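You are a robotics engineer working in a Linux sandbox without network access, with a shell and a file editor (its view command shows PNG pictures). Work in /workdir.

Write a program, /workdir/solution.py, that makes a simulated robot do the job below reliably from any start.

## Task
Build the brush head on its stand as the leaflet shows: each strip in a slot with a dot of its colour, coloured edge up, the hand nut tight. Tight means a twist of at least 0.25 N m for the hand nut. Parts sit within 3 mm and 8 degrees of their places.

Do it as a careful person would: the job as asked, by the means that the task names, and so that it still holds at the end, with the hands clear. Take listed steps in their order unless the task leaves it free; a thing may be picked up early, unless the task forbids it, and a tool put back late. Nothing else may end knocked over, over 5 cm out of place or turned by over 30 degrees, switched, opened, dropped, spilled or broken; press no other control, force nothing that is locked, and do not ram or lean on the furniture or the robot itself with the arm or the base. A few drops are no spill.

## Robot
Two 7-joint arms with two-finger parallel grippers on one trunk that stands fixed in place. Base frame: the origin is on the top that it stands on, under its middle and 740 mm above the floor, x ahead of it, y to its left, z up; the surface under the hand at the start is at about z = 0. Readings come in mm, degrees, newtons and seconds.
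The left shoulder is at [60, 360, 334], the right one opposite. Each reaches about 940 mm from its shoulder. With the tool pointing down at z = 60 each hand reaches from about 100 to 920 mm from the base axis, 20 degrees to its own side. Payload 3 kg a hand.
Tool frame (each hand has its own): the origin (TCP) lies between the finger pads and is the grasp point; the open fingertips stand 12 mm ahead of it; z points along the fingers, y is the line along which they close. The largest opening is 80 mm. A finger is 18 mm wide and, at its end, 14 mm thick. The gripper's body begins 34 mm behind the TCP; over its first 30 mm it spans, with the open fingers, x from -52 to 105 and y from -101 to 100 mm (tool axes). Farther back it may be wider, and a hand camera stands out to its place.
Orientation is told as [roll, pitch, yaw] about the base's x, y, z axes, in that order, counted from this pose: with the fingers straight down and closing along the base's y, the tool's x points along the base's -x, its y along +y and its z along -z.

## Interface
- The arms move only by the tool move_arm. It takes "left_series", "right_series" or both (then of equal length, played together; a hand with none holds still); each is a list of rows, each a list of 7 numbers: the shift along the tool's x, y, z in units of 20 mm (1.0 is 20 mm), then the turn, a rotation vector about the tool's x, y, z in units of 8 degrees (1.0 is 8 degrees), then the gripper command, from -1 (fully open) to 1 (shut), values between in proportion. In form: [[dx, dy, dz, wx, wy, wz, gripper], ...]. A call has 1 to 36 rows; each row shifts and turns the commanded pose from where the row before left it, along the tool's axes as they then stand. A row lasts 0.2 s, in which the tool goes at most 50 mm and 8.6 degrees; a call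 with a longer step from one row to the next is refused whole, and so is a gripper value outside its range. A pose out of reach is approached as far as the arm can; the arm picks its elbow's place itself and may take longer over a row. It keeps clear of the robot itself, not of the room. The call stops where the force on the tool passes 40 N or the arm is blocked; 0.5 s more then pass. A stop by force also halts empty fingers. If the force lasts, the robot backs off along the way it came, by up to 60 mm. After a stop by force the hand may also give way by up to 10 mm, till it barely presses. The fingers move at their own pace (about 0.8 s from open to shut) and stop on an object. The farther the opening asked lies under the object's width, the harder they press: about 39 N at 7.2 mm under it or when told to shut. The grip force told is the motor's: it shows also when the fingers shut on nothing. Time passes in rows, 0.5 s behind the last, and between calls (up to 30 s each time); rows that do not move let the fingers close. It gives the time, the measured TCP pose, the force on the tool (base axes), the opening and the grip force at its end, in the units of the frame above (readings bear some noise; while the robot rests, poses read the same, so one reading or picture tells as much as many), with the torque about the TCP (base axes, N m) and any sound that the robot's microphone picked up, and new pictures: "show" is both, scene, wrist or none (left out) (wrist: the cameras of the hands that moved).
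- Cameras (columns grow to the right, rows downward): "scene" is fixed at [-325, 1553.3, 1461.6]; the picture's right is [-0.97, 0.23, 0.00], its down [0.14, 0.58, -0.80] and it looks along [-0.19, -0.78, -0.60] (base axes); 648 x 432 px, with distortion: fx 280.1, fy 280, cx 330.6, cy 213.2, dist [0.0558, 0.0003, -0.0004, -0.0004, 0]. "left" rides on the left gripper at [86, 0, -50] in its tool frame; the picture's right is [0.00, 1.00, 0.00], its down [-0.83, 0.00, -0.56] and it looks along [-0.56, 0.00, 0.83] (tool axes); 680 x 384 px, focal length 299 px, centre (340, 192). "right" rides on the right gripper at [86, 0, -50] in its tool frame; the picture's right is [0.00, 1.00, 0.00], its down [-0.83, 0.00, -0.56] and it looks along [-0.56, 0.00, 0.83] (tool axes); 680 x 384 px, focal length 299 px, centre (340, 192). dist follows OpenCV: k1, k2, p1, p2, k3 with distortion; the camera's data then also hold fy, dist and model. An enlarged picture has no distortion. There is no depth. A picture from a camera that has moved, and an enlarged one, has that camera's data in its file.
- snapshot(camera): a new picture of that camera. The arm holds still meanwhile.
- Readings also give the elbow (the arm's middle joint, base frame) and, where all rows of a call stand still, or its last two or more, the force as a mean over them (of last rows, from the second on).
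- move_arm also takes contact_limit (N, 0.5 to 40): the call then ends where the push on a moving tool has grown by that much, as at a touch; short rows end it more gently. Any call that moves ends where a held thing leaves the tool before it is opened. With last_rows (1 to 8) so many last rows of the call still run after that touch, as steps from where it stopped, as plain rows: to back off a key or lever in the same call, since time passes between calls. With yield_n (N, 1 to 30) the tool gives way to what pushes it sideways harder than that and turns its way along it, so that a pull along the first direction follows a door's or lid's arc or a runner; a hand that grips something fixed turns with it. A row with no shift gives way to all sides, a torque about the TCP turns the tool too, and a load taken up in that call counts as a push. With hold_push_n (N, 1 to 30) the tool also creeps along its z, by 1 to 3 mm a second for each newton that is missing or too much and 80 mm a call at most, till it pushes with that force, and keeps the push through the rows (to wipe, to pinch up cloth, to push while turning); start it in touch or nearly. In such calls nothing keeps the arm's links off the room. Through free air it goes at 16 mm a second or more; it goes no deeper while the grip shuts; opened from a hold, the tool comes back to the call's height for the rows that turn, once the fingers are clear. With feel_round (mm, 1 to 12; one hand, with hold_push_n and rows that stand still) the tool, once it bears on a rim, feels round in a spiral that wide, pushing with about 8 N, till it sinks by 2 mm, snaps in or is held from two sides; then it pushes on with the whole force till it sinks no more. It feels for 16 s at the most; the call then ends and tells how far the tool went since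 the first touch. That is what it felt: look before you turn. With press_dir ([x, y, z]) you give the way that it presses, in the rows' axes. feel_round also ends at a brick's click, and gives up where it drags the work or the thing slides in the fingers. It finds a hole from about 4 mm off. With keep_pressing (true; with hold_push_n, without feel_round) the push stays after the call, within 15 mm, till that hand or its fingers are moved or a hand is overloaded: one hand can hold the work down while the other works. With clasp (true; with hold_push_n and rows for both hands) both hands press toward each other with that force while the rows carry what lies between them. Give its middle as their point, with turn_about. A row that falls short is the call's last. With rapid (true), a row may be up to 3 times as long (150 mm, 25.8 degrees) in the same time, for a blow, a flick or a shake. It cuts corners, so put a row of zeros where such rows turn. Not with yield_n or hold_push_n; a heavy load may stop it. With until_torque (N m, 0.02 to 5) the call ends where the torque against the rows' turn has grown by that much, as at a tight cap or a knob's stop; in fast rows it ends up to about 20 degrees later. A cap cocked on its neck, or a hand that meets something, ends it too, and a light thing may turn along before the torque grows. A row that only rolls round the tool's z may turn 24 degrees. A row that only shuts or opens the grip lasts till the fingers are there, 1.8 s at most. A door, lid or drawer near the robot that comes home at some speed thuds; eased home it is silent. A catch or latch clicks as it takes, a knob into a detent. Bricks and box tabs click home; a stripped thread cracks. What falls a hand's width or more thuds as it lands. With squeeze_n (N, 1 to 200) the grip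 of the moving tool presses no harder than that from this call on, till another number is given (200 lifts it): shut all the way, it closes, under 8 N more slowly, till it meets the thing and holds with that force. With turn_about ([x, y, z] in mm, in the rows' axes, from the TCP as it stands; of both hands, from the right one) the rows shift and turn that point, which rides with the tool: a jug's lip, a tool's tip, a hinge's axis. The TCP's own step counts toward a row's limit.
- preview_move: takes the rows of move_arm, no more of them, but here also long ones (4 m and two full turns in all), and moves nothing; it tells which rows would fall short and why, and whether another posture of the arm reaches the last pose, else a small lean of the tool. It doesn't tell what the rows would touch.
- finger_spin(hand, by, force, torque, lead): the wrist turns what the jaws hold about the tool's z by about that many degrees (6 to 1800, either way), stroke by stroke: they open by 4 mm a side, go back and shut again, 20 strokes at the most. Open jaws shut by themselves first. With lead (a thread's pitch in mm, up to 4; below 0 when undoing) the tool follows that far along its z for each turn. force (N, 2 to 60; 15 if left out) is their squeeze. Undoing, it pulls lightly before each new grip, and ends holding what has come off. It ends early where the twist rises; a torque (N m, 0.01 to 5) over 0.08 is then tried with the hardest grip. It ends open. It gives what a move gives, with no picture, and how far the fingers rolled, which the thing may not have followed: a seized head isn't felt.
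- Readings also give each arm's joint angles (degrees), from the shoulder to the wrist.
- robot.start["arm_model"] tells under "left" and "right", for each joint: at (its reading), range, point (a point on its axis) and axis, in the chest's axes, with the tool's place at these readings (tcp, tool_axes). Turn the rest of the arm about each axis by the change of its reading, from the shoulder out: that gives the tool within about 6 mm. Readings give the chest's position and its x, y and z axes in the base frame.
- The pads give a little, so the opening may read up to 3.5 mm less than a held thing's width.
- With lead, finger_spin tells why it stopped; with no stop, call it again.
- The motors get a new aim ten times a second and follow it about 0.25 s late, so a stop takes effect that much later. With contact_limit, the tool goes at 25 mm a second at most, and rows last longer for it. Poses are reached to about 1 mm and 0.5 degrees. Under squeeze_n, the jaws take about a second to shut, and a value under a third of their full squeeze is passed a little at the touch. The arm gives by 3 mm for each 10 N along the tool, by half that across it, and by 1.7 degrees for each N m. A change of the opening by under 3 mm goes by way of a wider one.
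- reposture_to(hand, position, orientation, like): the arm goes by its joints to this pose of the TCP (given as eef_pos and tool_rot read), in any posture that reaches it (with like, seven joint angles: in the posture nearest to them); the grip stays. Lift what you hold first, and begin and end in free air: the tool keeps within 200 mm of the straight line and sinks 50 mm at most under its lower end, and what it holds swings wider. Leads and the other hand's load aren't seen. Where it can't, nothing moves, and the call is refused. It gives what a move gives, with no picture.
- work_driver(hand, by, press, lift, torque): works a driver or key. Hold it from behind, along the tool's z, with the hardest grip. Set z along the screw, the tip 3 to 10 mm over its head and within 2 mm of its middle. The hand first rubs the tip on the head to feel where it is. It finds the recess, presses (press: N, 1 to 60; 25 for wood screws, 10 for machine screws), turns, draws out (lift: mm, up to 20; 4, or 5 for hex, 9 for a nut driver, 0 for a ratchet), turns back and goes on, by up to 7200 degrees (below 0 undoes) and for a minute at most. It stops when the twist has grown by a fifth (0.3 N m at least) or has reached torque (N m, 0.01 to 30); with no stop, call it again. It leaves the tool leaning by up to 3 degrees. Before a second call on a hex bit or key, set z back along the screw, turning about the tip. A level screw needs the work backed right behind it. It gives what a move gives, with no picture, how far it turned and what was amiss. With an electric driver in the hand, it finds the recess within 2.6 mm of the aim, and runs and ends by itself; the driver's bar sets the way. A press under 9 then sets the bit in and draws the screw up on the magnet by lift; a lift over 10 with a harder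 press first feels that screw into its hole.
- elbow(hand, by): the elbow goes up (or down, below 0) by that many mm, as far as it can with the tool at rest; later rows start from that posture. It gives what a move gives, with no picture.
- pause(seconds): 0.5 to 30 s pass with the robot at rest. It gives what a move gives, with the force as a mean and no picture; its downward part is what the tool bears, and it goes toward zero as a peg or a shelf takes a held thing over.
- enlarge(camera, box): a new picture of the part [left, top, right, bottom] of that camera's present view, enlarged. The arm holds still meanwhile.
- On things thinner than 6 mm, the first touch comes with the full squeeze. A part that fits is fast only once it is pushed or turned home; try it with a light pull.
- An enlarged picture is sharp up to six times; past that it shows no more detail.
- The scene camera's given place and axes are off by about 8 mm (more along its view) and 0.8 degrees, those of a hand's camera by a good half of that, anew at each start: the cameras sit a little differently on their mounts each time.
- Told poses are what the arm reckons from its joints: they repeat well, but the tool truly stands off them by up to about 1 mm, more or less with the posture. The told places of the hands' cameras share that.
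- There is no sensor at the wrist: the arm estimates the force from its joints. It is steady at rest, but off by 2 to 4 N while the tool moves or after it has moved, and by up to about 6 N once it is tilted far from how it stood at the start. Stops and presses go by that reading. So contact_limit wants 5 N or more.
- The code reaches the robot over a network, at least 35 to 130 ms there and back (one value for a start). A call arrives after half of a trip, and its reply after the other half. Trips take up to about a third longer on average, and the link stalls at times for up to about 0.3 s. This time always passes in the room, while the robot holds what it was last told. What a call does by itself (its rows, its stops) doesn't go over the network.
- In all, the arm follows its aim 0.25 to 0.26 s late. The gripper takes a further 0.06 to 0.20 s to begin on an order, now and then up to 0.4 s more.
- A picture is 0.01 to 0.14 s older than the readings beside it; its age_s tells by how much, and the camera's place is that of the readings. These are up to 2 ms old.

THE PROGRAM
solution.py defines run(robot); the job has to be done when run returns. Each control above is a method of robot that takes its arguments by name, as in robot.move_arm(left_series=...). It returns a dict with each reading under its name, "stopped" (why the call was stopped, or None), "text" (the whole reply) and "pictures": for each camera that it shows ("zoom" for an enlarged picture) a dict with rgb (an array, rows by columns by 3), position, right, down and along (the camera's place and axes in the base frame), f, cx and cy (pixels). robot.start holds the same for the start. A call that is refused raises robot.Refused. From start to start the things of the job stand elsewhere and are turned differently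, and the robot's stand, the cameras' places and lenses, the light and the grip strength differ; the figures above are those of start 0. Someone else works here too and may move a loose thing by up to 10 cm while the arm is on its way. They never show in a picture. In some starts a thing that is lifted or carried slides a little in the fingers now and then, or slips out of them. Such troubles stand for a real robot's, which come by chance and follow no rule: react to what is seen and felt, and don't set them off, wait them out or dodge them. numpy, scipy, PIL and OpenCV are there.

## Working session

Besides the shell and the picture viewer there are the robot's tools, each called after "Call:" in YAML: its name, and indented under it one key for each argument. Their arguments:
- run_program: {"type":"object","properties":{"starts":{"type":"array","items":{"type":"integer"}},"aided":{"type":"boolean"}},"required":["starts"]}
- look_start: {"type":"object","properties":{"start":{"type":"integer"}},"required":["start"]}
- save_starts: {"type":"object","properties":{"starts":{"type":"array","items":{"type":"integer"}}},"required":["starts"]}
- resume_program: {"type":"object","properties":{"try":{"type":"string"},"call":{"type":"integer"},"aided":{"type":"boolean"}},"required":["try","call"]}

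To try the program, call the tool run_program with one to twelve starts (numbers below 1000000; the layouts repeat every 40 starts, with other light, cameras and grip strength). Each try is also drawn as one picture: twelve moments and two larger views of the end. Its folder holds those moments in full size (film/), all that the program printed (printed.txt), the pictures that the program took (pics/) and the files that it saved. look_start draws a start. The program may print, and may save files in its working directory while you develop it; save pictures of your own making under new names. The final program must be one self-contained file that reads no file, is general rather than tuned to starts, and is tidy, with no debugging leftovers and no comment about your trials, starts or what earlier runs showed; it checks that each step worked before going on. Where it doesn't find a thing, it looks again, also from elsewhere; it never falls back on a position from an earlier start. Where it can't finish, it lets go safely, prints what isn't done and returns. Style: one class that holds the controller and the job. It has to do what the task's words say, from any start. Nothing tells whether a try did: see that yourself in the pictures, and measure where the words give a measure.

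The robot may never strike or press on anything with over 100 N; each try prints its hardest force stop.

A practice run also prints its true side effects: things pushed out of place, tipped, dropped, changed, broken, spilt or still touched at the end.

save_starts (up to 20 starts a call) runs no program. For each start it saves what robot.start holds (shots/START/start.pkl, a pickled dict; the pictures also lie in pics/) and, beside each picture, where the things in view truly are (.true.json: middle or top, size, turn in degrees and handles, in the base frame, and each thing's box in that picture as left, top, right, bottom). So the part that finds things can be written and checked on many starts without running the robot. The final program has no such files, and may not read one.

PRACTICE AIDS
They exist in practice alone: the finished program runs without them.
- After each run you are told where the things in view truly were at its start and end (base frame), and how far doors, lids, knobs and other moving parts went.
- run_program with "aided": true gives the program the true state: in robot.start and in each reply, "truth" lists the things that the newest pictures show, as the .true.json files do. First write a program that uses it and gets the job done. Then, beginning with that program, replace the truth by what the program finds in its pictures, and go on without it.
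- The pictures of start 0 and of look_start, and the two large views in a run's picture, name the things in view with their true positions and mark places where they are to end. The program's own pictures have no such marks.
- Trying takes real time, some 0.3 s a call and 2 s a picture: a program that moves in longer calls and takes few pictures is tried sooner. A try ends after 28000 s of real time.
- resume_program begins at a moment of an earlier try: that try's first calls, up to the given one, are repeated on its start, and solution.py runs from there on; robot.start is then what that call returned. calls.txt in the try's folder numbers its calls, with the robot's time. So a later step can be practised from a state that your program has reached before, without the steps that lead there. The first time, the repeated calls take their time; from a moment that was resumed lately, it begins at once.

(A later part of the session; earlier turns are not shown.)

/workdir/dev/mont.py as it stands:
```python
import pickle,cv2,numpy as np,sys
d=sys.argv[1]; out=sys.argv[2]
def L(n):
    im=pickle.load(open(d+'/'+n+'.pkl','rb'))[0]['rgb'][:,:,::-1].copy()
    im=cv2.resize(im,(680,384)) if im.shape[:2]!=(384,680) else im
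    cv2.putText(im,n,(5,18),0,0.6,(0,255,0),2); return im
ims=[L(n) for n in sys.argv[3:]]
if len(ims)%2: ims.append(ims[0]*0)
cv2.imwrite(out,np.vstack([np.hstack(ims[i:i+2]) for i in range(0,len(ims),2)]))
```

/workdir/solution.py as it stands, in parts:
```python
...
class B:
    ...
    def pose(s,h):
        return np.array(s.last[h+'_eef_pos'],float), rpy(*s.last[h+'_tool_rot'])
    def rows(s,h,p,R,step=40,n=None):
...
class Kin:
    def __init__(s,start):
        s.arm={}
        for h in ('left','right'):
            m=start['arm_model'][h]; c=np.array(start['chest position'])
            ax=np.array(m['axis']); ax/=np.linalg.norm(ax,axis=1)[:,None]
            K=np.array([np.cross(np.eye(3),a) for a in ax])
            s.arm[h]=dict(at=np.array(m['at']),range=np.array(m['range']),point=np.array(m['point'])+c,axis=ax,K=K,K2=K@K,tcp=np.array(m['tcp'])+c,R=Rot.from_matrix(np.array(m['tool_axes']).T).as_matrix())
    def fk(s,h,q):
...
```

Call:
run_program:
  starts: [0]
  aided: true

```text
start 0: the program crashed; ended at 23 s after 89 calls; force stops 0; side effects: none; picture: runs/013_start0/film.png
truly, at the start (base frame, mm): slotted hub middle [428.0, 354.0, 37.0], turned 92.0 degrees; end flange middle [203.0, 379.0, 13.0], turned 176.0 degrees; spacer ring middle [438.0, -2.0, 20.0], turned -108.0 degrees; red brush strip middle [318.0, 255.0, 37.0], turned -90.0 degrees; blue brush strip middle [318.0, -65.0, 37.0], turned -90.0 degrees; red brush strip middle [362.0, 255.0, 37.0], turned -90.0 degrees; blue brush strip middle [362.0, -65.0, 37.0], turned -90.0 degrees; red brush strip middle [406.0, 255.0, 37.0], turned -90.0 degrees; blue brush strip middle [406.0, -65.0, 37.0], turned -90.0 degrees; red brush strip middle [450.0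, 255.0, 37.0], turned -90.0 degrees; blue brush strip middle [450.0, -65.0, 37.0], turned -90.0 degrees; hand nut middle [342.0, -186.0, 20.0], turned 133.0 degrees; leaflet middle [596.0, 138.0, 133.0], turned -92.0 degrees; cup hinge middle [470.0, -245.0, 31.0], turned -90.0 degrees; dressing stand middle [365.0, 95.0, 85.0], turned -90.0 degrees; cup hinge middle [470.0, -325.0, 31.0], turned -90.0 degrees
truly, at the end (base frame, mm): slotted hub middle [428.0, 354.0, 37.0], turned 92.0 degrees; spacer ring middle [181.0, 201.0, 8.0], turned 48.0 degrees; end flange middle [203.0, 379.0, 13.0], turned 176.0 degrees; spacer ring middle [438.0, -2.0, 20.0], turned -108.0 degrees; end flange middle [143.0, -107.0, 4.0], turned -118.0 degrees; red brush strip middle [318.0, 255.0, 37.0], turned -90.0 degrees; blue brush strip middle [318.0, -65.0, 37.0], turned -90.0 degrees; red brush strip middle [362.0, 255.0, 37.0], turned -90.0 degrees; blue brush strip middle [362.0, -65.0, 37.0], turned -90.0 degrees; red brush strip middle [406.0, 255.0, 37.0], turned -90.0 degrees; blue brush strip middle [406.0, -65.0, 37.0], turned -90.0 degrees; red brush strip middle [450.0, 255.0, 37.0], turned -90.0 degrees; blue brush strip middle [450.0, -65.0, 37.0], turned -90.0 degrees; thick washer middle [250.0, 140.0, 22.0], turned -90.0 degrees; hand nut middle [342.0, -186.0, 20.0], turned 133.0 degrees; dressing stand middle [365.0, 95.0, 85.0], turned -90.0 degrees
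tched'), (246, 'tretched'), (246, 'tretched')]
base az 40 q1 50 rel 90 lean 0 [(246, 'ther arm'), (246, 'ther arm'), (246, 'ther arm'), (246, 'tretched')]
base az 40 q1 50 rel 90 lean 20 [(246, 'ther arm'), (246, 'tretched'), (246, 'tretched'), (246, 'tretched')]
base az 10 q1 -10 rel 180 lean 0 [(156, "t's body"), (186, 'ther arm'), (204, 'ther arm'), (180, 'ther arm')]
base az 10 q1 -10 rel 180 lean 20 [(246, 'tretched'), (246, 'tretched'), (246, 'tretched'), (246, 'tretched')]
base az 10 q1 -10 rel 90 lean 0 [(216, 'ther arm'), (204, "t's body"), (204, 'ther arm'), (186, 'ther arm')]
base az 10 q1 -10 rel 90 lean 20 [(246, 'tretched'), (246, 'tretched'), (246, 'tretched'), (246, 'tretched')]
base az 10 q1 80 rel 180 lean 0 [(198, 'ther arm'), (246, 'ther arm'), (246, 'ther arm'), (204, 'ther arm')]
base az 10 q1 80 rel 180 lean 20 [(246, 'tretched'), (246, 'tretched'), (246, 'tretched'), (246, 'tretched')]
base az 10 q1 80 rel 90 lean 0 [(216, 'ther arm'), (246, 'ther arm'), (246, 'ther arm'), (246, 'ther arm')]
base az 10 q1 80 rel 90 lean 20 [(246, 'tretched'), (246, 'tretched'), (246, 'tretched'), (246, 'tretched')]
base az -20 q1 20 rel 180 lean 0 [(156, "t's body"), (156, "t's body"), (120, 'ther arm'), (126, 'ther arm')]
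base az -20 q1 20 rel 180 lean 20 [(138, "t's body"), (138, "t's body"), (114, "t's body"), (96, 'ther arm')]
base az -20 q1 20 rel 90 lean 0 [(210, "t's body"), (204, "t's body"), (168, 'ther arm'), (174, 'ther arm')]
base az -20 q1 20 rel 90 lean 20 [(186, "t's body"), (180, "t's body"), (144, 'ther arm'), (144, 'ther arm')]
Traceback (most recent call last):
  File "solution.py", line 98, in run
    toq('left',[q1,-25,0,75,0,80,0])
    ~~~^^^^^^^^^^^^^^^^^^^^^^^^^^^^^
  File "solution.py", line 83, in toq
    b.last=robot.reposture_to(hand=h,position=p[0].round(2).tolist(),orientation=o.round(3).tolist(),like=[float(x) for x in q]); b.cmd[h]=(p[0],R[0])
           ~~~~~~~~~~~~~~~~~~^^^^^^^^^^^^^^^^^^^^^^^^^^^^^^^^^^^^^^^^^^^^^^^^^^^^^^^^^^^^^^^^^^^^^^^^^^^^^^^^^^^^^^^^^^^^^^^^^^^
Refused: it found no way there; nothing moved
```

```bash
cd /workdir; d=$(ls -d runs/*/ | tail -1); head -24 $d/printed.txt | cut -c1-260; python3 dev/mont.py $d pics/m1.png pole pole2
```

```text
base az 40 q1 -40 rel 180 lean 0 [(246, 'ther arm'), (246, 'ther arm'), (246, 'ther arm'), (246, 'ther arm')]
base az 40 q1 -40 rel 180 lean 20 [(246, 'tretched'), (246, 'ther arm'), (246, 'tretched'), (246, 'tretched')]
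base az 40 q1 -40 rel 90 lean 0 [(246, 'ther arm'), (246, 'ther arm'), (246, 'ther arm'), (246, 'ther arm')]
base az 40 q1 -40 rel 90 lean 20 [(246, 'tretched'), (246, 'tretched'), (246, 'ther arm'), (246, 'tretched')]
base az 40 q1 50 rel 180 lean 0 [(246, 'ther arm'), (246, 'ther arm'), (246, 'tretched'), (246, 'tretched')]
base az 40 q1 50 rel 180 lean 20 [(246, 'tretched'), (246, 'tretched'), (246, 'tretched'), (246, 'tretched')]
base az 40 q1 50 rel 90 lean 0 [(246, 'ther arm'), (246, 'ther arm'), (246, 'ther arm'), (246, 'tretched')]
base az 40 q1 50 rel 90 lean 20 [(246, 'ther arm'), (246, 'tretched'), (246, 'tretched'), (246, 'tretched')]
base az 10 q1 -10 rel 180 lean 0 [(156, "t's body"), (186, 'ther arm'), (204, 'ther arm'), (180, 'ther arm')]
base az 10 q1 -10 rel 180 lean 20 [(246, 'tretched'), (246, 'tretched'), (246, 'tretched'), (246, 'tretched')]
base az 10 q1 -10 rel 90 lean 0 [(216, 'ther arm'), (204, "t's body"), (204, 'ther arm'), (186, 'ther arm')]
base az 10 q1 -10 rel 90 lean 20 [(246, 'tretched'), (246, 'tretched'), (246, 'tretched'), (246, 'tretched')]
base az 10 q1 80 rel 180 lean 0 [(198, 'ther arm'), (246, 'ther arm'), (246, 'ther arm'), (204, 'ther arm')]
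base az 10 q1 80 rel 180 lean 20 [(246, 'tretched'), (246, 'tretched'), (246, 'tretched'), (246, 'tretched')]
base az 10 q1 80 rel 90 lean 0 [(216, 'ther arm'), (246, 'ther arm'), (246, 'ther arm'), (246, 'ther arm')]
base az 10 q1 80 rel 90 lean 20 [(246, 'tretched'), (246, 'tretched'), (246, 'tretched'), (246, 'tretched')]
base az -20 q1 20 rel 180 lean 0 [(156, "t's body"), (156, "t's body"), (120, 'ther arm'), (126, 'ther arm')]
base az -20 q1 20 rel 180 lean 20 [(138, "t's body"), (138, "t's body"), (114, "t's body"), (96, 'ther arm')]
base az -20 q1 20 rel 90 lean 0 [(210, "t's body"), (204, "t's body"), (168, 'ther arm'), (174, 'ther arm')]
base az -20 q1 20 rel 90 lean 20 [(186, "t's body"), (180, "t's body"), (144, 'ther arm'), (144, 'ther arm')]
Traceback (most recent call last):
Traceback (most recent call last):
  File "/workdir/dev/mont.py", line 7, in <module>
    ims=[L(n) for n in sys.argv[3:]]
         ~^^^
  File "/workdir/dev/mont.py", line 4, in L
    im=pickle.load(open(d+'/'+n+'.pkl','rb'))[0]['rgb'][:,:,::-1].copy()
                   ~~~~^^^^^^^^^^^^^^^^^^^^^
FileNotFoundError: [Errno 2] No such file or directory: 'runs/013_start0//pole.pkl'
```

View /workdir/pics/m1.png

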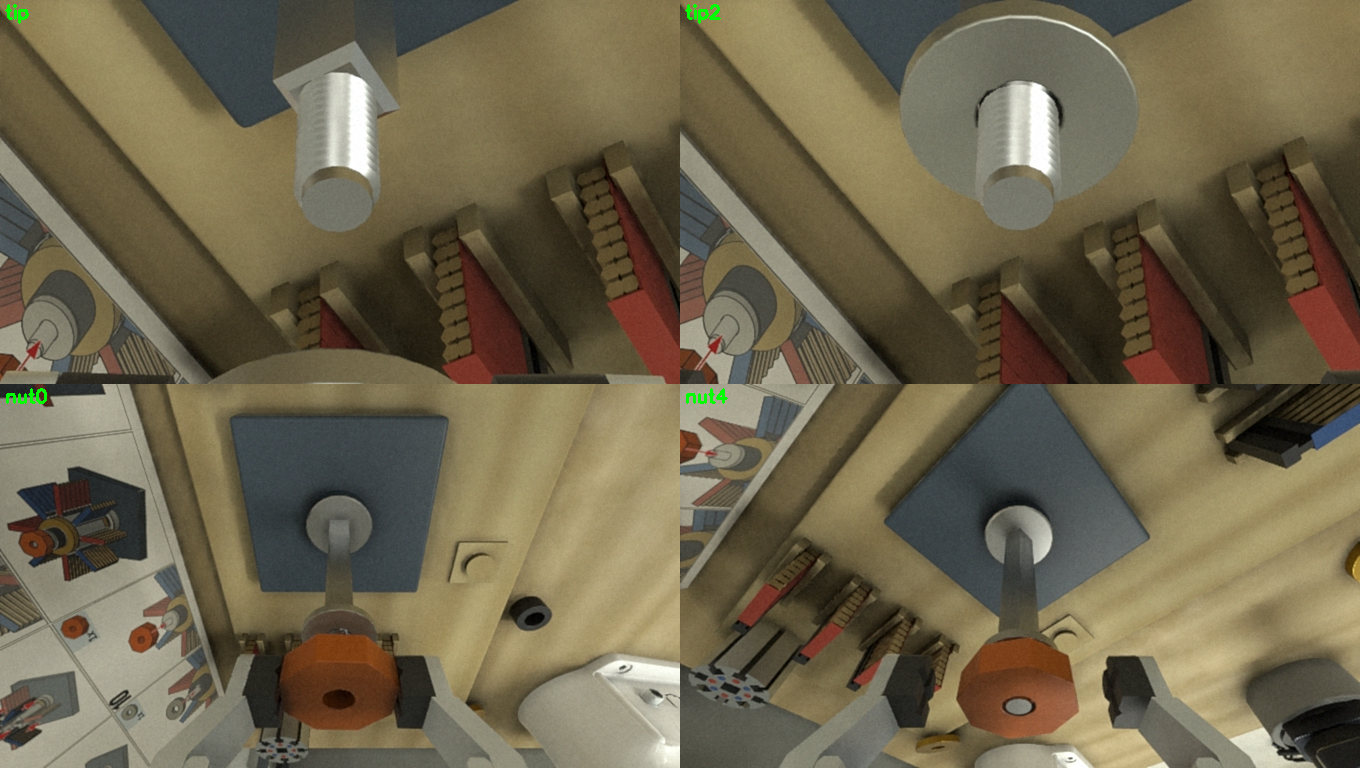

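```bash
cd /workdir
mkdir -p src; cat > src/10_head.py <<'E'
"""Builds the sanding brush head on its stand with two arms and their hand cameras.

Lengths are in mm and angles in degrees; poses are 4 x 4 matrices in the base frame.
"""
from types import SimpleNamespace as Record

import cv2
import numpy as np
from scipy.spatial.transform import Rotation

HANDS = ("left", "right")
X, Y, Z = np.eye(3)
DOWN = np.diag([-1.0, 1.0, -1.0, 1.0])
PARKED = np.array([0.0, -30, 0, 80, 0, 80, 0])
CARRY_HEIGHT = 215.0

# The kit, from the leaflet and the parts' sizes. Radius and height of the round parts:
ROUND = {"ring": (16.0, 16.0), "flange": (28.0, 8.0), "hub": (29.0, 50.0), "washer": (15.0, 4.0), "nut": (20.0, 16.0)}
STRIP = np.array([58.0, 9.4, 49.0])
COLOURS = ("red", "blue")
STEPS = ("ring", "flange", "hub") + ("red",) * 4 + ("blue",) * 4 + ("flange", "ring", "washer", "nut")
# Heights over the underside of the stand:
PLATE, COLLAR, SHOULDER, TIP = 18.0, 30.0, 126.0, 146.0
BOARD_TOP = 12.0


def shift(x=0.0, y=0.0, z=0.0):
    pose = np.eye(4)
    pose[:3, 3] = x, y, z
    return pose


def turn(axis, angle):
    pose = np.eye(4)
    pose[:3, :3] = Rotation.from_rotvec(np.multiply(axis, angle), degrees=True).as_matrix()
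    return pose


def apply(pose, points):
    return points @ np.swapaxes(pose[..., :3, :3], -1, -2) + pose[..., None, :3, 3]


def unit(vectors):
    return vectors / np.maximum(np.linalg.norm(vectors, axis=-1, keepdims=True), 1e-9)


def tilt_of(pose):
    return np.degrees(np.arccos(np.clip(pose[..., 2, 2], -1, 1)))


def yaw_of(pose):
    return np.degrees(np.arctan2(pose[..., 1, 0], pose[..., 0, 0]))


def wrap(angle, period=360.0):
    return (angle + period / 2) % period - period / 2


inv = np.linalg.inv


class BrushHeadJob:
    """The controller of both arms and the job that they do."""

    def __init__(self, robot):
        self.robot = robot
        self.now = robot.start
        self.arm = {hand: self.read_arm_model(hand) for hand in HANDS}
        self.aim = {hand: self.tcp(hand) for hand in HANDS}
        self.jaw = {hand: 80.0 for hand in HANDS}
        self.lens = {hand: np.eye(4) for hand in HANDS}
        self.mount = {hand: inv(self.tcp(hand)) @ self.told_camera(self.now["pictures"][hand]) for hand in HANDS}
        self.parked = set()
        self.held = None
        self.board = None
        self.leaflet = None
        self.stand = None
        self.loose = []
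        self.built = []
        self.outlines = {}

E
cat > src/20_motion.py <<'E'
    # ------------------------------------------------------------------ kinematics

    def read_arm_model(self, hand):
        model, chest = self.now["arm_model"][hand], np.array(self.now["chest position"])
        axes = unit(np.array(model["axis"]))
        tool = shift(*(np.array(model["tcp"]) + chest))
        tool[:3, :3] = Rotation.from_matrix(np.array(model["tool_axes"]).T).as_matrix()
        low, high = np.array(model["range"]).T
        points = np.array(model["point"]) + chest
        return Record(at=np.array(model["at"]), low=low, high=high, points=points, shoulder=points[0], axes=axes,
                      cross=np.array([np.cross(np.eye(3), axis) for axis in axes]), tool=tool)

    def forward(self, hand, joints):
        """Tool poses, and a point and the direction of each joint's axis, for rows of joint angles."""
        arm = self.arm[hand]
        angles = np.radians(joints - arm.at)[..., None, None]
        turns = np.eye(3) + np.sin(angles) * arm.cross + (1 - np.cos(angles)) * (arm.cross @ arm.cross)
        link = np.tile(np.eye(4), (len(joints), 1, 1))
        points, axes = [], []
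        for i in range(7):
            points.append(link[:, :3, :3] @ arm.points[i] + link[:, :3, 3])
            axes.append(link[:, :3, :3] @ arm.axes[i])
            link[:, :3, :3] = link[:, :3, :3] @ turns[:, i]
            link[:, :3, 3] = points[-1] - link[:, :3, :3] @ arm.points[i]
        return link @ arm.tool, np.stack(points, 1), np.stack(axes, 1)

    def inverse(self, hand, poses, joints, rounds=16):
        """Damped least squares from the given postures; gives the postures and which of them reach their pose."""
        low, high = self.arm[hand].low + 2.5, self.arm[hand].high - 2.5
        for _ in range(rounds):
            tool, points, axes = self.forward(hand, joints)
            twist = Rotation.from_matrix(poses[:, :3, :3] @ tool[:, :3, :3].transpose(0, 2, 1)).as_rotvec()
            error = np.hstack([(poses[:, :3, 3] - tool[:, :3, 3]) / 300, twist])
            reached = np.linalg.norm(error, axis=1) < 0.002
            if reached.all():
                break
            jacobian = np.concatenate([np.cross(axes, tool[:, None, :3, 3] - points) / 300, axes], 2)
            weighted = jacobian * np.clip(np.minimum(joints - low, high - joints) / 4, 0.03, 1)[..., None]
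            gain = np.linalg.solve(jacobian.transpose(0, 2, 1) @ weighted + 1e-4 * np.eye(6), error[..., None])
            step = np.degrees((weighted @ gain)[..., 0])
            joints = np.clip(joints + step * np.minimum(1, 25 / (np.abs(step).max(1, keepdims=True) + 1e-9)), low, high)
        return joints, reached

    def first_postures(self, hand, poses, swivel):
        """Guesses with the arm pointing at each pose, the elbow swung aside by swivel and the wrist rolled to fit."""
        arm = self.arm[hand]
        wrist = poses[:, :3, 3] - 200 * poses[:, :3, 2] - arm.shoulder
        bearing = np.degrees(np.arctan2(wrist[:, 1], wrist[:, 0])) * np.sign(arm.axes[0, 2])
        far = np.clip((np.hypot(wrist[:, 0], wrist[:, 1]) - 300) / 450, 0, 1)
        joints = np.outer(1 - far, [0, -20, 0, 160, 0, 45, 0]) + np.outer(far, [0, 45, 0, 70, 0, 65, 0])
        joints[:, 0] = bearing + swivel * np.where(joints[:, 1] > 0, 0.7, 0.9)
        joints[:, 2] = -swivel
        tool, _, axes = self.forward(hand, joints)
        across = np.cross(tool[:, :3, 1], poses[:, :3, 1])
        roll = np.degrees(np.arctan2((across * axes[:, 6]).sum(1), (tool[:, :3, 1] * poses[:, :3, 1]).sum(1)))
        middle = (arm.low[6] + arm.high[6]) / 2
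        joints[:, 6] = middle + wrap(roll - middle)
        return np.clip(joints, arm.low + 5, arm.high - 5)

    # ------------------------------------------------------------------ solids and clearance

    @staticmethod
    def solid(pose, half_x, half_y, half_z, radius=0.0):
        """A box about the pose whose upright edges are rounded outward by radius: a cylinder if it has no width."""
        return Record(pose=pose, back=inv(pose), half=np.array([half_x, half_y, half_z]), radius=radius)

    @staticmethod
    def gap(points, solids):
        """Signed distance from each point to the nearest solid."""
        nearest = np.full(points.shape[:-1], 1e3, np.float32)
        for solid in solids:
            local = points @ solid.back[:3, :3].T.astype(np.float32) + solid.back[:3, 3].astype(np.float32)
            x, y, z = np.moveaxis(np.abs(local) - solid.half.astype(np.float32), -1, 0)
            side = np.hypot(np.maximum(x, 0), np.maximum(y, 0)) + np.minimum(np.maximum(x, y), 0) - solid.radius
            nearest = np.minimum(nearest, np.hypot(np.maximum(side, 0), np.maximum(z, 0))
                                 + np.minimum(np.maximum(side, z), 0))
        return nearest

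    def part_solids(self, kind, pose):
        if kind in COLOURS:
            return [self.solid(pose, *STRIP / 2)]
        if kind == "stand":
            return [self.solid(pose @ shift(z=PLATE / 2), 65, 65, PLATE / 2),
                    self.solid(pose @ shift(z=COLLAR / 2), 0, 0, COLLAR / 2, 22),
                    self.solid(pose @ shift(z=SHOULDER / 2), 6, 6, SHOULDER / 2),
                    self.solid(pose @ shift(z=TIP / 2), 0, 0, TIP / 2, 5)]
        return [self.solid(pose, 0, 0, ROUND[kind][1] / 2, ROUND[kind][0])]

    def rack_pose(self, colour, index):
        """Where a strip stands in its rack on the kit board."""
        return self.board @ shift(44 * index - 22, 160 if colour == "red" else -160, BOARD_TOP + STRIP[2] / 2) @ turn(Z, -90)

    def ground(self):
        """The bench and the kit board."""
        bench = self.solid(shift(300, 0, -50), 1000, 2000, 50)
        return [bench] if self.board is None else [bench, self.solid(self.board, 130, 290, BOARD_TOP)]

    def fixtures(self):
        """The racks, the washer's post, the leaflet and the things of the neighbouring job."""
        if self.board is None:
            return [self.solid(shift(700, 0, 0), 250, 2000, 270), self.solid(shift(300, 0, 0), 200, 2000, 160)]
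        solids = [self.solid(self.rack_pose(colour, i) @ shift(z=-STRIP[2] / 2), 30, 11, 10)
                  for colour in COLOURS for i in range(4)]
        solids += [self.solid(self.board @ shift(-90, 45, BOARD_TOP), 20, 20, 2),
                   self.solid(self.board @ shift(-25, -620), 102, 297, 19),
                   self.solid(self.board @ shift(130, -615), 16, 302, 63),
                   self.solid(self.board @ shift(300, -900), 150, 300, 280)]
        if self.leaflet is not None:
            solids.append(self.solid(self.leaflet @ turn(Y, 27) @ shift(60, 0, 148), 60, 215, 152))
        return solids

    def things(self, without=()):
        """The solids of the stand and of all known parts."""
        parts = [part for part in [self.stand] + self.loose + self.built
                 if part is not None and part is not self.held and not any(part is other for other in without)]
        return [solid for part in parts for solid in self.part_solids(part.kind, part.pose)]

    def body(self, hand):
        """The room that an arm has to leave round its column, with its shoulder if it is parked."""
        foot = shift(*self.arm[hand].shoulder[:2])
        solids = [self.solid(foot @ shift(-25), 25, 0, 150, 98), self.solid(foot, 0, 0, 400, 66)]
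        if hand in self.parked:
            solids.append(self.solid(shift(*self.arm[hand].shoulder) @ shift(z=10), 0, 62, 75, 66))
        return solids

    def trunk(self):
        return [self.solid(shift(-60), 0, 0, 1100, 50), self.solid(shift(-60), 0, 0, 40, 85)]

    @staticmethod
    def box_points(low, high, spacing):
        """Points on the faces of a box."""
        axes = [np.linspace(a, b, int(np.ceil((b - a) / spacing)) + 1) for a, b in zip(low, high)]
        grid = np.stack(np.meshgrid(*axes), -1).reshape(-1, 3)
        return grid[(np.isclose(grid, low) | np.isclose(grid, high)).any(1)]

    def finger_points(self, opening):
        finger = np.vstack([self.box_points((-9, 0, -6), (9, 14, 12), 5),
                            self.box_points((-10, 9, -16), (10, 20, -14), 7),
                            self.box_points((-11, 14, -34), (11, 26, -22), 8)]) + Y * opening / 2
        return np.vstack([finger, finger * [1, -1, 1]])

    def palm_points(self):
        return np.vstack([self.box_points((-21, -100, -34), (21, 100, -34), 9),
                          self.box_points((-28, -103, -100), (28, 103, -48), 20),
                          self.box_points((-54, -18, -86), (-31, 18, -48), 10),
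                          self.box_points((68, -16, -86), (107, 16, -49), 12),
                          self.box_points((30, -6, -100), (68, 6, -72), 14)])

    def held_points(self):
        """Points round the part in the hand, in the tool's frame."""
        solid = self.part_solids(self.held.kind, self.held.in_hand)[0]
        half = solid.half + [solid.radius, solid.radius, 0]
        points = self.box_points(-half, half, 8)
        if solid.radius:
            points[:, :2] /= np.maximum(1, np.hypot(points[:, 0], points[:, 1]) / solid.radius)[:, None]
        return apply(solid.pose, points)

    def link_gap(self, hand, joints):
        """How far the links of the arm stay from the room, the trunk and the other arm."""
        _, points, _ = self.forward(hand, joints)
        elbow, wrist, roll = points[:, 3:4], points[:, 4:5], points[:, 6:7]
        along = np.linspace(0, 1, 7)[:, None]
        links = np.concatenate([elbow + (wrist - elbow) * along, roll, (roll + points[:, 5:6]) / 2], 1)
        others = self.fixtures() + self.things() + self.trunk() + self.body(self.other(hand))
        clear = self.gap(links, others).min(1) - 58
        own = self.gap(links[:, 2:], self.body(hand)[:2]).min(1) - 52
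        return np.minimum(clear, own)

    def hand_cost(self, poses, opening, without):
        """The cost of tool poses by how close the hand comes to things; infinite where it would touch."""
        shape = poses.shape[:-2]
        poses = poses.reshape(-1, 4, 4).astype(np.float32)
        fingers = apply(poses, self.finger_points(opening).astype(np.float32))
        palm = apply(poses, self.palm_points().astype(np.float32))
        centres = poses[:, :3, 3]
        things = self.fixtures() + self.things(without)
        robot = self.trunk() + self.body("left") + self.body("right")

        def least(points, solids, reach):
            return self.gap(points, [s for s in solids if self.gap(centres, [s]).min() < reach]).min(1)

        margins = [(least(fingers, self.ground(), 80), 1.2, 1.5), (least(fingers, things, 90), 1.8, 6.0),
                   (least(palm, things + self.ground(), 170), 2.0, 8.0), (least(palm, robot, 170), 0.0, 15.0)]
        cost = sum(np.where(gap < need, np.inf, 12 * np.clip((wish - gap) / wish, 0, 1) ** 2) for gap, need, wish in margins)
        return cost.reshape(shape)

    def arm_cost(self, hand, paths):
        """The cost of the best posture that follows each path, and that posture at the path's first pose."""
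        arm = self.arm[hand]
        best, first = np.full(len(paths), np.inf), np.zeros((len(paths), 7))
        for swivel in (0, 30, -30):
            rows = np.flatnonzero(best > 8)
            if not len(rows):
                break
            joints = self.first_postures(hand, paths[rows, -1], swivel)
            cost = np.zeros(len(rows))
            for k in reversed(range(paths.shape[1])):
                joints, reached = self.inverse(hand, paths[rows, k], joints)
                slack = np.minimum(joints - arm.low, arm.high - joints)
                slack[:, 3] = np.minimum(slack[:, 3], joints[:, 3] - 32)
                room = self.link_gap(hand, joints)
                here = (12 * (np.clip(1 - slack / 16, 0, None) ** 2).sum(1) + 10 * np.clip(1 - room / 25, 0, 1)
                        + 0.05 * np.abs(joints[:, 4]))
                cost = np.maximum(cost, np.where(reached & (room > 0), here, np.inf))
            cost += 0.1 * abs(swivel)
            better = cost < best[rows]
            best[rows[better]], first[rows[better]] = cost[better], joints[better]
        return best, first

    def plan(self, hands, paths, costs, opening, without=(), enough=8):
        """The cheapest ways to follow one of the paths (rows of tool poses), best first."""
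        paths, costs, ways = np.asarray(paths), np.asarray(costs, float), []
        order = np.argsort(costs, kind="stable")
        for begin in range(0, len(order), 150):
            rows = order[begin:begin + 150]
            if len(ways) >= enough and ways[enough // 2].cost <= costs[rows[0]] + 2:
                break
            near = self.hand_cost(paths[rows, -1], opening, without)
            rows, near = rows[np.isfinite(near)], near[np.isfinite(near)]
            for hand in hands if len(rows) else ():
                arm, joints = self.arm_cost(hand, paths[rows])
                ways += [Record(hand=hand, index=row, path=paths[row], joints=joints[i], cost=costs[row] + near[i] + arm[i],
                                checked=False) for i, row in enumerate(rows) if np.isfinite(arm[i])]
            ways.sort(key=lambda way: way.cost)
            ways = self.with_free_course(ways, opening, without, enough)
        return ways[:enough]

    def with_free_course(self, ways, opening, without, enough):
        """Drops the leading ways on which the hand would touch something before their last pose."""
        kept = []
        for i, way in enumerate(ways):
            if len(kept) == enough:
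                return kept + ways[i:]
            if not way.checked:
                course = [pose for a, b in zip(way.path, way.path[1:]) for pose in self.between(a, b, 14)[:-1]]
                way.checked = not course or np.isfinite(self.hand_cost(np.array(course), opening, without)).all()
            if way.checked:
                kept.append(way)
        return kept

    @staticmethod
    def between(start, end, step):
        """Poses along the straight way from start to end, without the start."""
        twist = Rotation.from_matrix(start[:3, :3].T @ end[:3, :3]).as_rotvec(degrees=True)
        move = end[:3, 3] - start[:3, 3]
        count = int(np.ceil(max(np.linalg.norm(move) / step, np.linalg.norm(twist) / 8, 0.5)))
        return [shift(*move * k / count) @ start @ turn(twist, k / count) for k in range(1, count + 1)]

    # ------------------------------------------------------------------ motion

    @staticmethod
    def other(hand):
        return HANDS[1 - HANDS.index(hand)]

    def tcp(self, hand):
        pose = shift(*self.now[hand + "_eef_pos"])
        pose[:3, :3] = Rotation.from_euler("xyz", self.now[hand + "_tool_rot"], degrees=True).as_matrix()
        return pose @ DOWN

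    def joints(self, hand):
        return np.array(self.now[hand + "_joint angles"], float)

    def rows(self, hand, poses):
        """The rows of move_arm that lead from the commanded pose through the poses."""
        rows, last = [], self.aim[hand]
        for pose in poses:
            step = inv(last) @ pose
            twist = Rotation.from_matrix(step[:3, :3]).as_rotvec(degrees=True)
            rows.append([float(value) for value in (*step[:3, 3] / 20, *twist / 8, 1 - self.jaw[hand] / 40)])
            last = pose
        return rows

    def move(self, hand, target, step=35.0, **options):
        """Moves the tool straight to the target; tells whether it got there without a stop."""
        self.parked.discard(hand)
        poses = self.between(self.aim[hand], target, step)
        for begin in range(0, len(poses), 36):
            batch, start = poses[begin:begin + 36], self.aim[hand]
            self.now = self.robot.move_arm(**{hand + "_series": self.rows(hand, batch)}, **options)
            here, stop = self.tcp(hand), self.now["stopped"]
            if stop and "on the row's line" in stop:
                way = batch[-1][:3, 3] - start[:3, 3]
                share = np.clip((here[:3, 3] - start[:3, 3]) @ way / max(way @ way, 1e-9), 0, 1)
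                self.aim[hand] = shift(*start[:3, 3] + share * way - batch[-1][:3, 3]) @ batch[int(share * (len(batch) - 1))]
                self.aim[hand][:3, 3] = start[:3, 3] + share * way
                return False
            if stop or np.linalg.norm(here[:3, 3] - batch[-1][:3, 3]) > 6:
                self.aim[hand] = here
                return False
            self.aim[hand] = batch[-1]
        return True

    def set_jaws(self, hand, opening):
        self.jaw[hand] = float(np.clip(opening, 0, 80))
        self.now = self.robot.move_arm(**{hand + "_series": self.rows(hand, [self.aim[hand]])})

    def in_reach(self, hand, poses):
        """Asks the robot whether the arm can follow the poses from where it stands."""
        return "fall short" not in self.robot.preview_move(**{hand + "_series": self.rows(hand, poses)})["text"]

    def reposture(self, hand, joints, pose=None):
        pose = self.forward(hand, joints[None])[0][0] if pose is None else pose
        angles = Rotation.from_matrix((pose @ DOWN)[:3, :3]).as_euler("xyz", degrees=True)
        try:
            self.now = self.robot.reposture_to(hand=hand, position=pose[:3, 3].tolist(), orientation=angles.tolist(),
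                                               like=joints.tolist())
        except self.robot.Refused:
            return False
        self.parked.discard(hand)
        arrived = not self.now["stopped"] and np.linalg.norm(self.tcp(hand)[:3, 3] - pose[:3, 3]) < 4
        self.aim[hand] = pose if arrived else self.tcp(hand)
        return arrived

    def sweep_is_free(self, hand, start, end):
        """Whether the hand and its load stay clear of the room while the joints go evenly from start to end."""
        poses = self.forward(hand, np.linspace(start, end, 16))[0]
        points = [self.finger_points(self.jaw[hand])[::4], self.palm_points()[::2]]
        if self.held is not None and self.held.hand == hand:
            points.append(self.held_points())
        gaps = self.gap(apply(poses, np.vstack(points)), self.ground() + self.fixtures() + self.things()).min(1)
        return gaps.min() > min(20.0, gaps[0] - 3, gaps[-1] - 3)

    def swing(self, hand, joints, pose=None):
        """Goes by the joints to a posture, over a raised posture if the direct way is barred."""
        start = self.joints(hand)
        if self.sweep_is_free(hand, start, joints) and self.reposture(hand, joints, pose):
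            return True
        for share in (0.25, 0.5, 0.8):
            start = self.joints(hand)
            over = (start + joints) / 2
            over[1:6] += share * (PARKED - over)[1:6]
            if self.sweep_is_free(hand, start, over) and self.sweep_is_free(hand, over, joints):
                if self.reposture(hand, over) and self.reposture(hand, joints, pose):
                    return True
        return False

    def rise(self, hand, height=CARRY_HEIGHT):
        """Lifts the tool to the height, backing out along its fingers if it cannot go straight up."""
        here = self.aim[hand]
        lift = height - here[2, 3]
        if lift < 3:
            return
        ways = [shift(z=lift) @ here, here @ shift(z=lift / min(here[2, 2], -0.5))]
        self.move(hand, next((way for way in ways if self.in_reach(hand, [way])), ways[0]))

    def park(self, hand):
        if hand not in self.parked:
            self.rise(hand)
            if not self.swing(hand, PARKED):
                raise RuntimeError(f"the {hand} arm cannot get out of the way")
            self.parked.add(hand)

    def enter(self, way):
        """Brings the arm to the first pose of a planned way; tells whether it can follow the rest."""
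        self.park(self.other(way.hand))
        self.rise(way.hand, min(CARRY_HEIGHT, way.path[0][2, 3]))
        if not self.swing(way.hand, way.joints, way.path[0]):
            return False
        return len(way.path) == 1 or self.in_reach(way.hand, way.path[1:])

E
cat > src/30_camera.py <<'E'
    # ------------------------------------------------------------------ cameras

    @staticmethod
    def told_camera(picture):
        pose = shift(*picture["position"])
        axes = np.column_stack([picture["right"], picture["down"], picture["along"]])
        pose[:3, :3] = Rotation.from_matrix(axes).as_matrix()
        return pose

    def shot(self, hand, picture):
        image = cv2.GaussianBlur(np.asarray(picture["rgb"], np.float32), (0, 0), 0.7)
        return Record(hand=hand, image=image, told=self.told_camera(picture), wobble=np.eye(4), f=picture["f"],
                      centre=np.array([picture["cx"], picture["cy"]]) - 0.5, tool=self.tcp(hand),
                      opening=self.now[hand + "_opening"])

    def camera(self, shot):
        return shot.told @ self.lens[shot.hand] @ shot.wobble

    def project(self, shot, points):
        local = apply(inv(self.camera(shot)), np.atleast_2d(points))
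        return shot.centre + shot.f * local[..., :2] / np.maximum(local[..., 2:], 1.0)

    def cast(self, shot, pixels, height):
        """Where the rays through the pixels meet the level plane at the height."""
        camera, pixels = self.camera(shot), np.atleast_2d(pixels)
        rays = np.column_stack([(pixels - shot.centre) / shot.f, np.ones(len(pixels))]) @ camera[:3, :3].T
        return camera[:3, 3] + rays * (height - camera[2, 3]) / np.minimum(rays[:, 2:], -1e-3)

    def settle(self, hand):
        self.now = self.robot.move_arm(**{hand + "_series": self.rows(hand, [self.aim[hand]])})

    def wide_shot(self, hand):
        return self.shot(hand, self.robot.snapshot(camera=hand)["pictures"][hand])

    def close_shot(self, hand, point, reach):
        """An enlarged picture that shows reach mm round the point."""
        full = self.robot.start["pictures"][hand]
        size = np.array(np.shape(full["rgb"])[1::-1], float)
        local = apply(inv(self.tcp(hand) @ self.mount[hand] @ self.lens[hand]), np.atleast_2d(point))[0]
        depth = max(local[2], 30.0)
        half = size / size[1] * np.clip(full["f"] * reach / depth, size[1] / 12, size[1] / 2)
        middle = np.clip(np.array([full["cx"], full["cy"]]) + full["f"] * local[:2] / depth, half, size - half)
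        box = [float(value) for value in (*middle - half, *middle + half)]
        return self.shot(hand, self.robot.enlarge(camera=hand, box=box)["pictures"]["zoom"])

    def view_pose(self, hand, target, distance, slant, yaw):
        """The tool pose from which the camera sees the target, slanted from straight above, clear of the fingers."""
        sight = self.mount[hand][:3, :3] @ unit(np.array([0, -0.15, 1]))
        pose = turn(Z, yaw) @ turn(Y, np.degrees(np.arctan2(-sight[0], sight[2])) - slant) @ DOWN
        pose[:3, 3] = target - pose[:3, :3] @ (self.mount[hand][:3, 3] + distance * sight)
        return pose

    def bearing(self, hand, point):
        offset = np.asarray(point)[:2] - self.arm[hand].shoulder[:2]
        return np.degrees(np.arctan2(offset[1], offset[0]))

    def go_look(self, hands, target, distance, slant=0.0, yaw=0.0):
        """Takes one of the hands to a view as near to the wished one as it can; gives that hand, or None."""
        ways = []
        for hand in hands:
            options = [(a, b, c) for a in (0, 60, -50) for b in (0, 15, -15, 30) for c in (0, 25, -25, 50, -50)]
            paths = [[self.view_pose(hand, target, distance + a, slant + b, self.bearing(hand, target) + yaw + c)]
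                     for a, b, c in options]
            costs = [0.08 * abs(a) + 0.4 * abs(b) + 0.2 * abs(c) + 1e3 * (path[0][2, 3] < CARRY_HEIGHT - 25)
                     + 4 * (hand in self.parked) for (a, b, c), path in zip(options, paths)]
            ways += [way for way in self.plan([hand], paths, costs, 80, enough=3) if way.cost < 1e3]
        for way in sorted(ways, key=lambda way: way.cost):
            if self.enter(way):
                self.settle(way.hand)
                return way.hand
        return None

E
cat > dev/collect.py <<'E'

import pickle
def run(robot):
    j=BrushHeadJob(robot); shots=[]; truth={}
    class P:
        Refused=robot.Refused; start=robot.start
        def __getattr__(s,n):
            def f(**k):
                try: o=getattr(robot,n)(**k)
                except robot.Refused as e: print('refused',n,k,e); raise
                for t in o.get('truth') or []: truth[(t['name'],round(t['centre'][0]/8),round(t['centre'][1]/8))]=t
                if o.get('stopped'): print(n,o['stopped'])
                return o
            return f
    j.robot=P(); raw=[]
    orig=j.shot
    def shot(h,pic):
        s=orig(h,pic); d=dict(vars(s)); d['image']=pic['rgb']; d['tag']=j.tag; d['joints']=j.joints(h); shots.append(d); return s
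    j.shot=shot
    for t in robot.start['truth']: truth[(t['name'],round(t['centre'][0]/8),round(t['centre'][1]/8))]=t
    for h in HANDS: j.rise(h,350)
    j.tag='first'
    for h,y in (('right',-30),('left',380)):
        print(j.go_look([h],np.array([290,y,0.]),480)); j.wide_shot(h)
    S=np.array([t for t in truth.values() if t['name']=='dressing stand'][0]['centre'],float); S[2]=12
    j.board=shift(S[0]-25,S[1]); j.leaflet=shift(S[0]+130,S[1]); j.stand=Record(kind='stand',pose=shift(*S))
    K={'end flange':'flange','hand nut':'nut','slotted hub':'hub','spacer ring':'ring','thick washer':'washer'}
    for h,s in (('left',1),('right',-1)):
        for i,(dx,dy,dist,sl,yaw) in enumerate([(-70,190,400,0,0),(-20,70,290,25,0),(-20,70,290,0,75),(-20,70,290,0,-75),(-20,70,290,15,170),(-90,0,380,0,0)]):
            j.tag='cal%d'%i
            r=j.go_look([h],S+[dx,s*dy,0],dist,sl,yaw if s<0 else -yaw); print(h,i,r,j.now['t'],j.now[h+'_eef_pos'],j.now[h+'_tool_rot'],j.now[h+'_joint angles'])
            if r:
                j.wide_shot(h)
                if i in (0,5):
                    for t in list(truth.values()):
                        dy2=(t['centre'][1]-S[1])*s
                        if t['name'] in K and (dy2>110 if i==0 else -10<dy2<=110):
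                            j.tag=(K[t['name']],t['centre']); j.close_shot(h,np.array(t['centre'])+np.random.uniform(-5,5,3),50)
                if i==1: j.tag='standzoom'; j.close_shot(h,S+[0,0,90],70)
    pickle.dump(dict(shots=shots,truth=list(truth.values()),start={k:v for k,v in robot.start.items()}),open('data.pkl','wb'))
E
cat src/10_head.py src/20_motion.py src/30_camera.py dev/collect.py > solution.py
```

```text
(no output)
```

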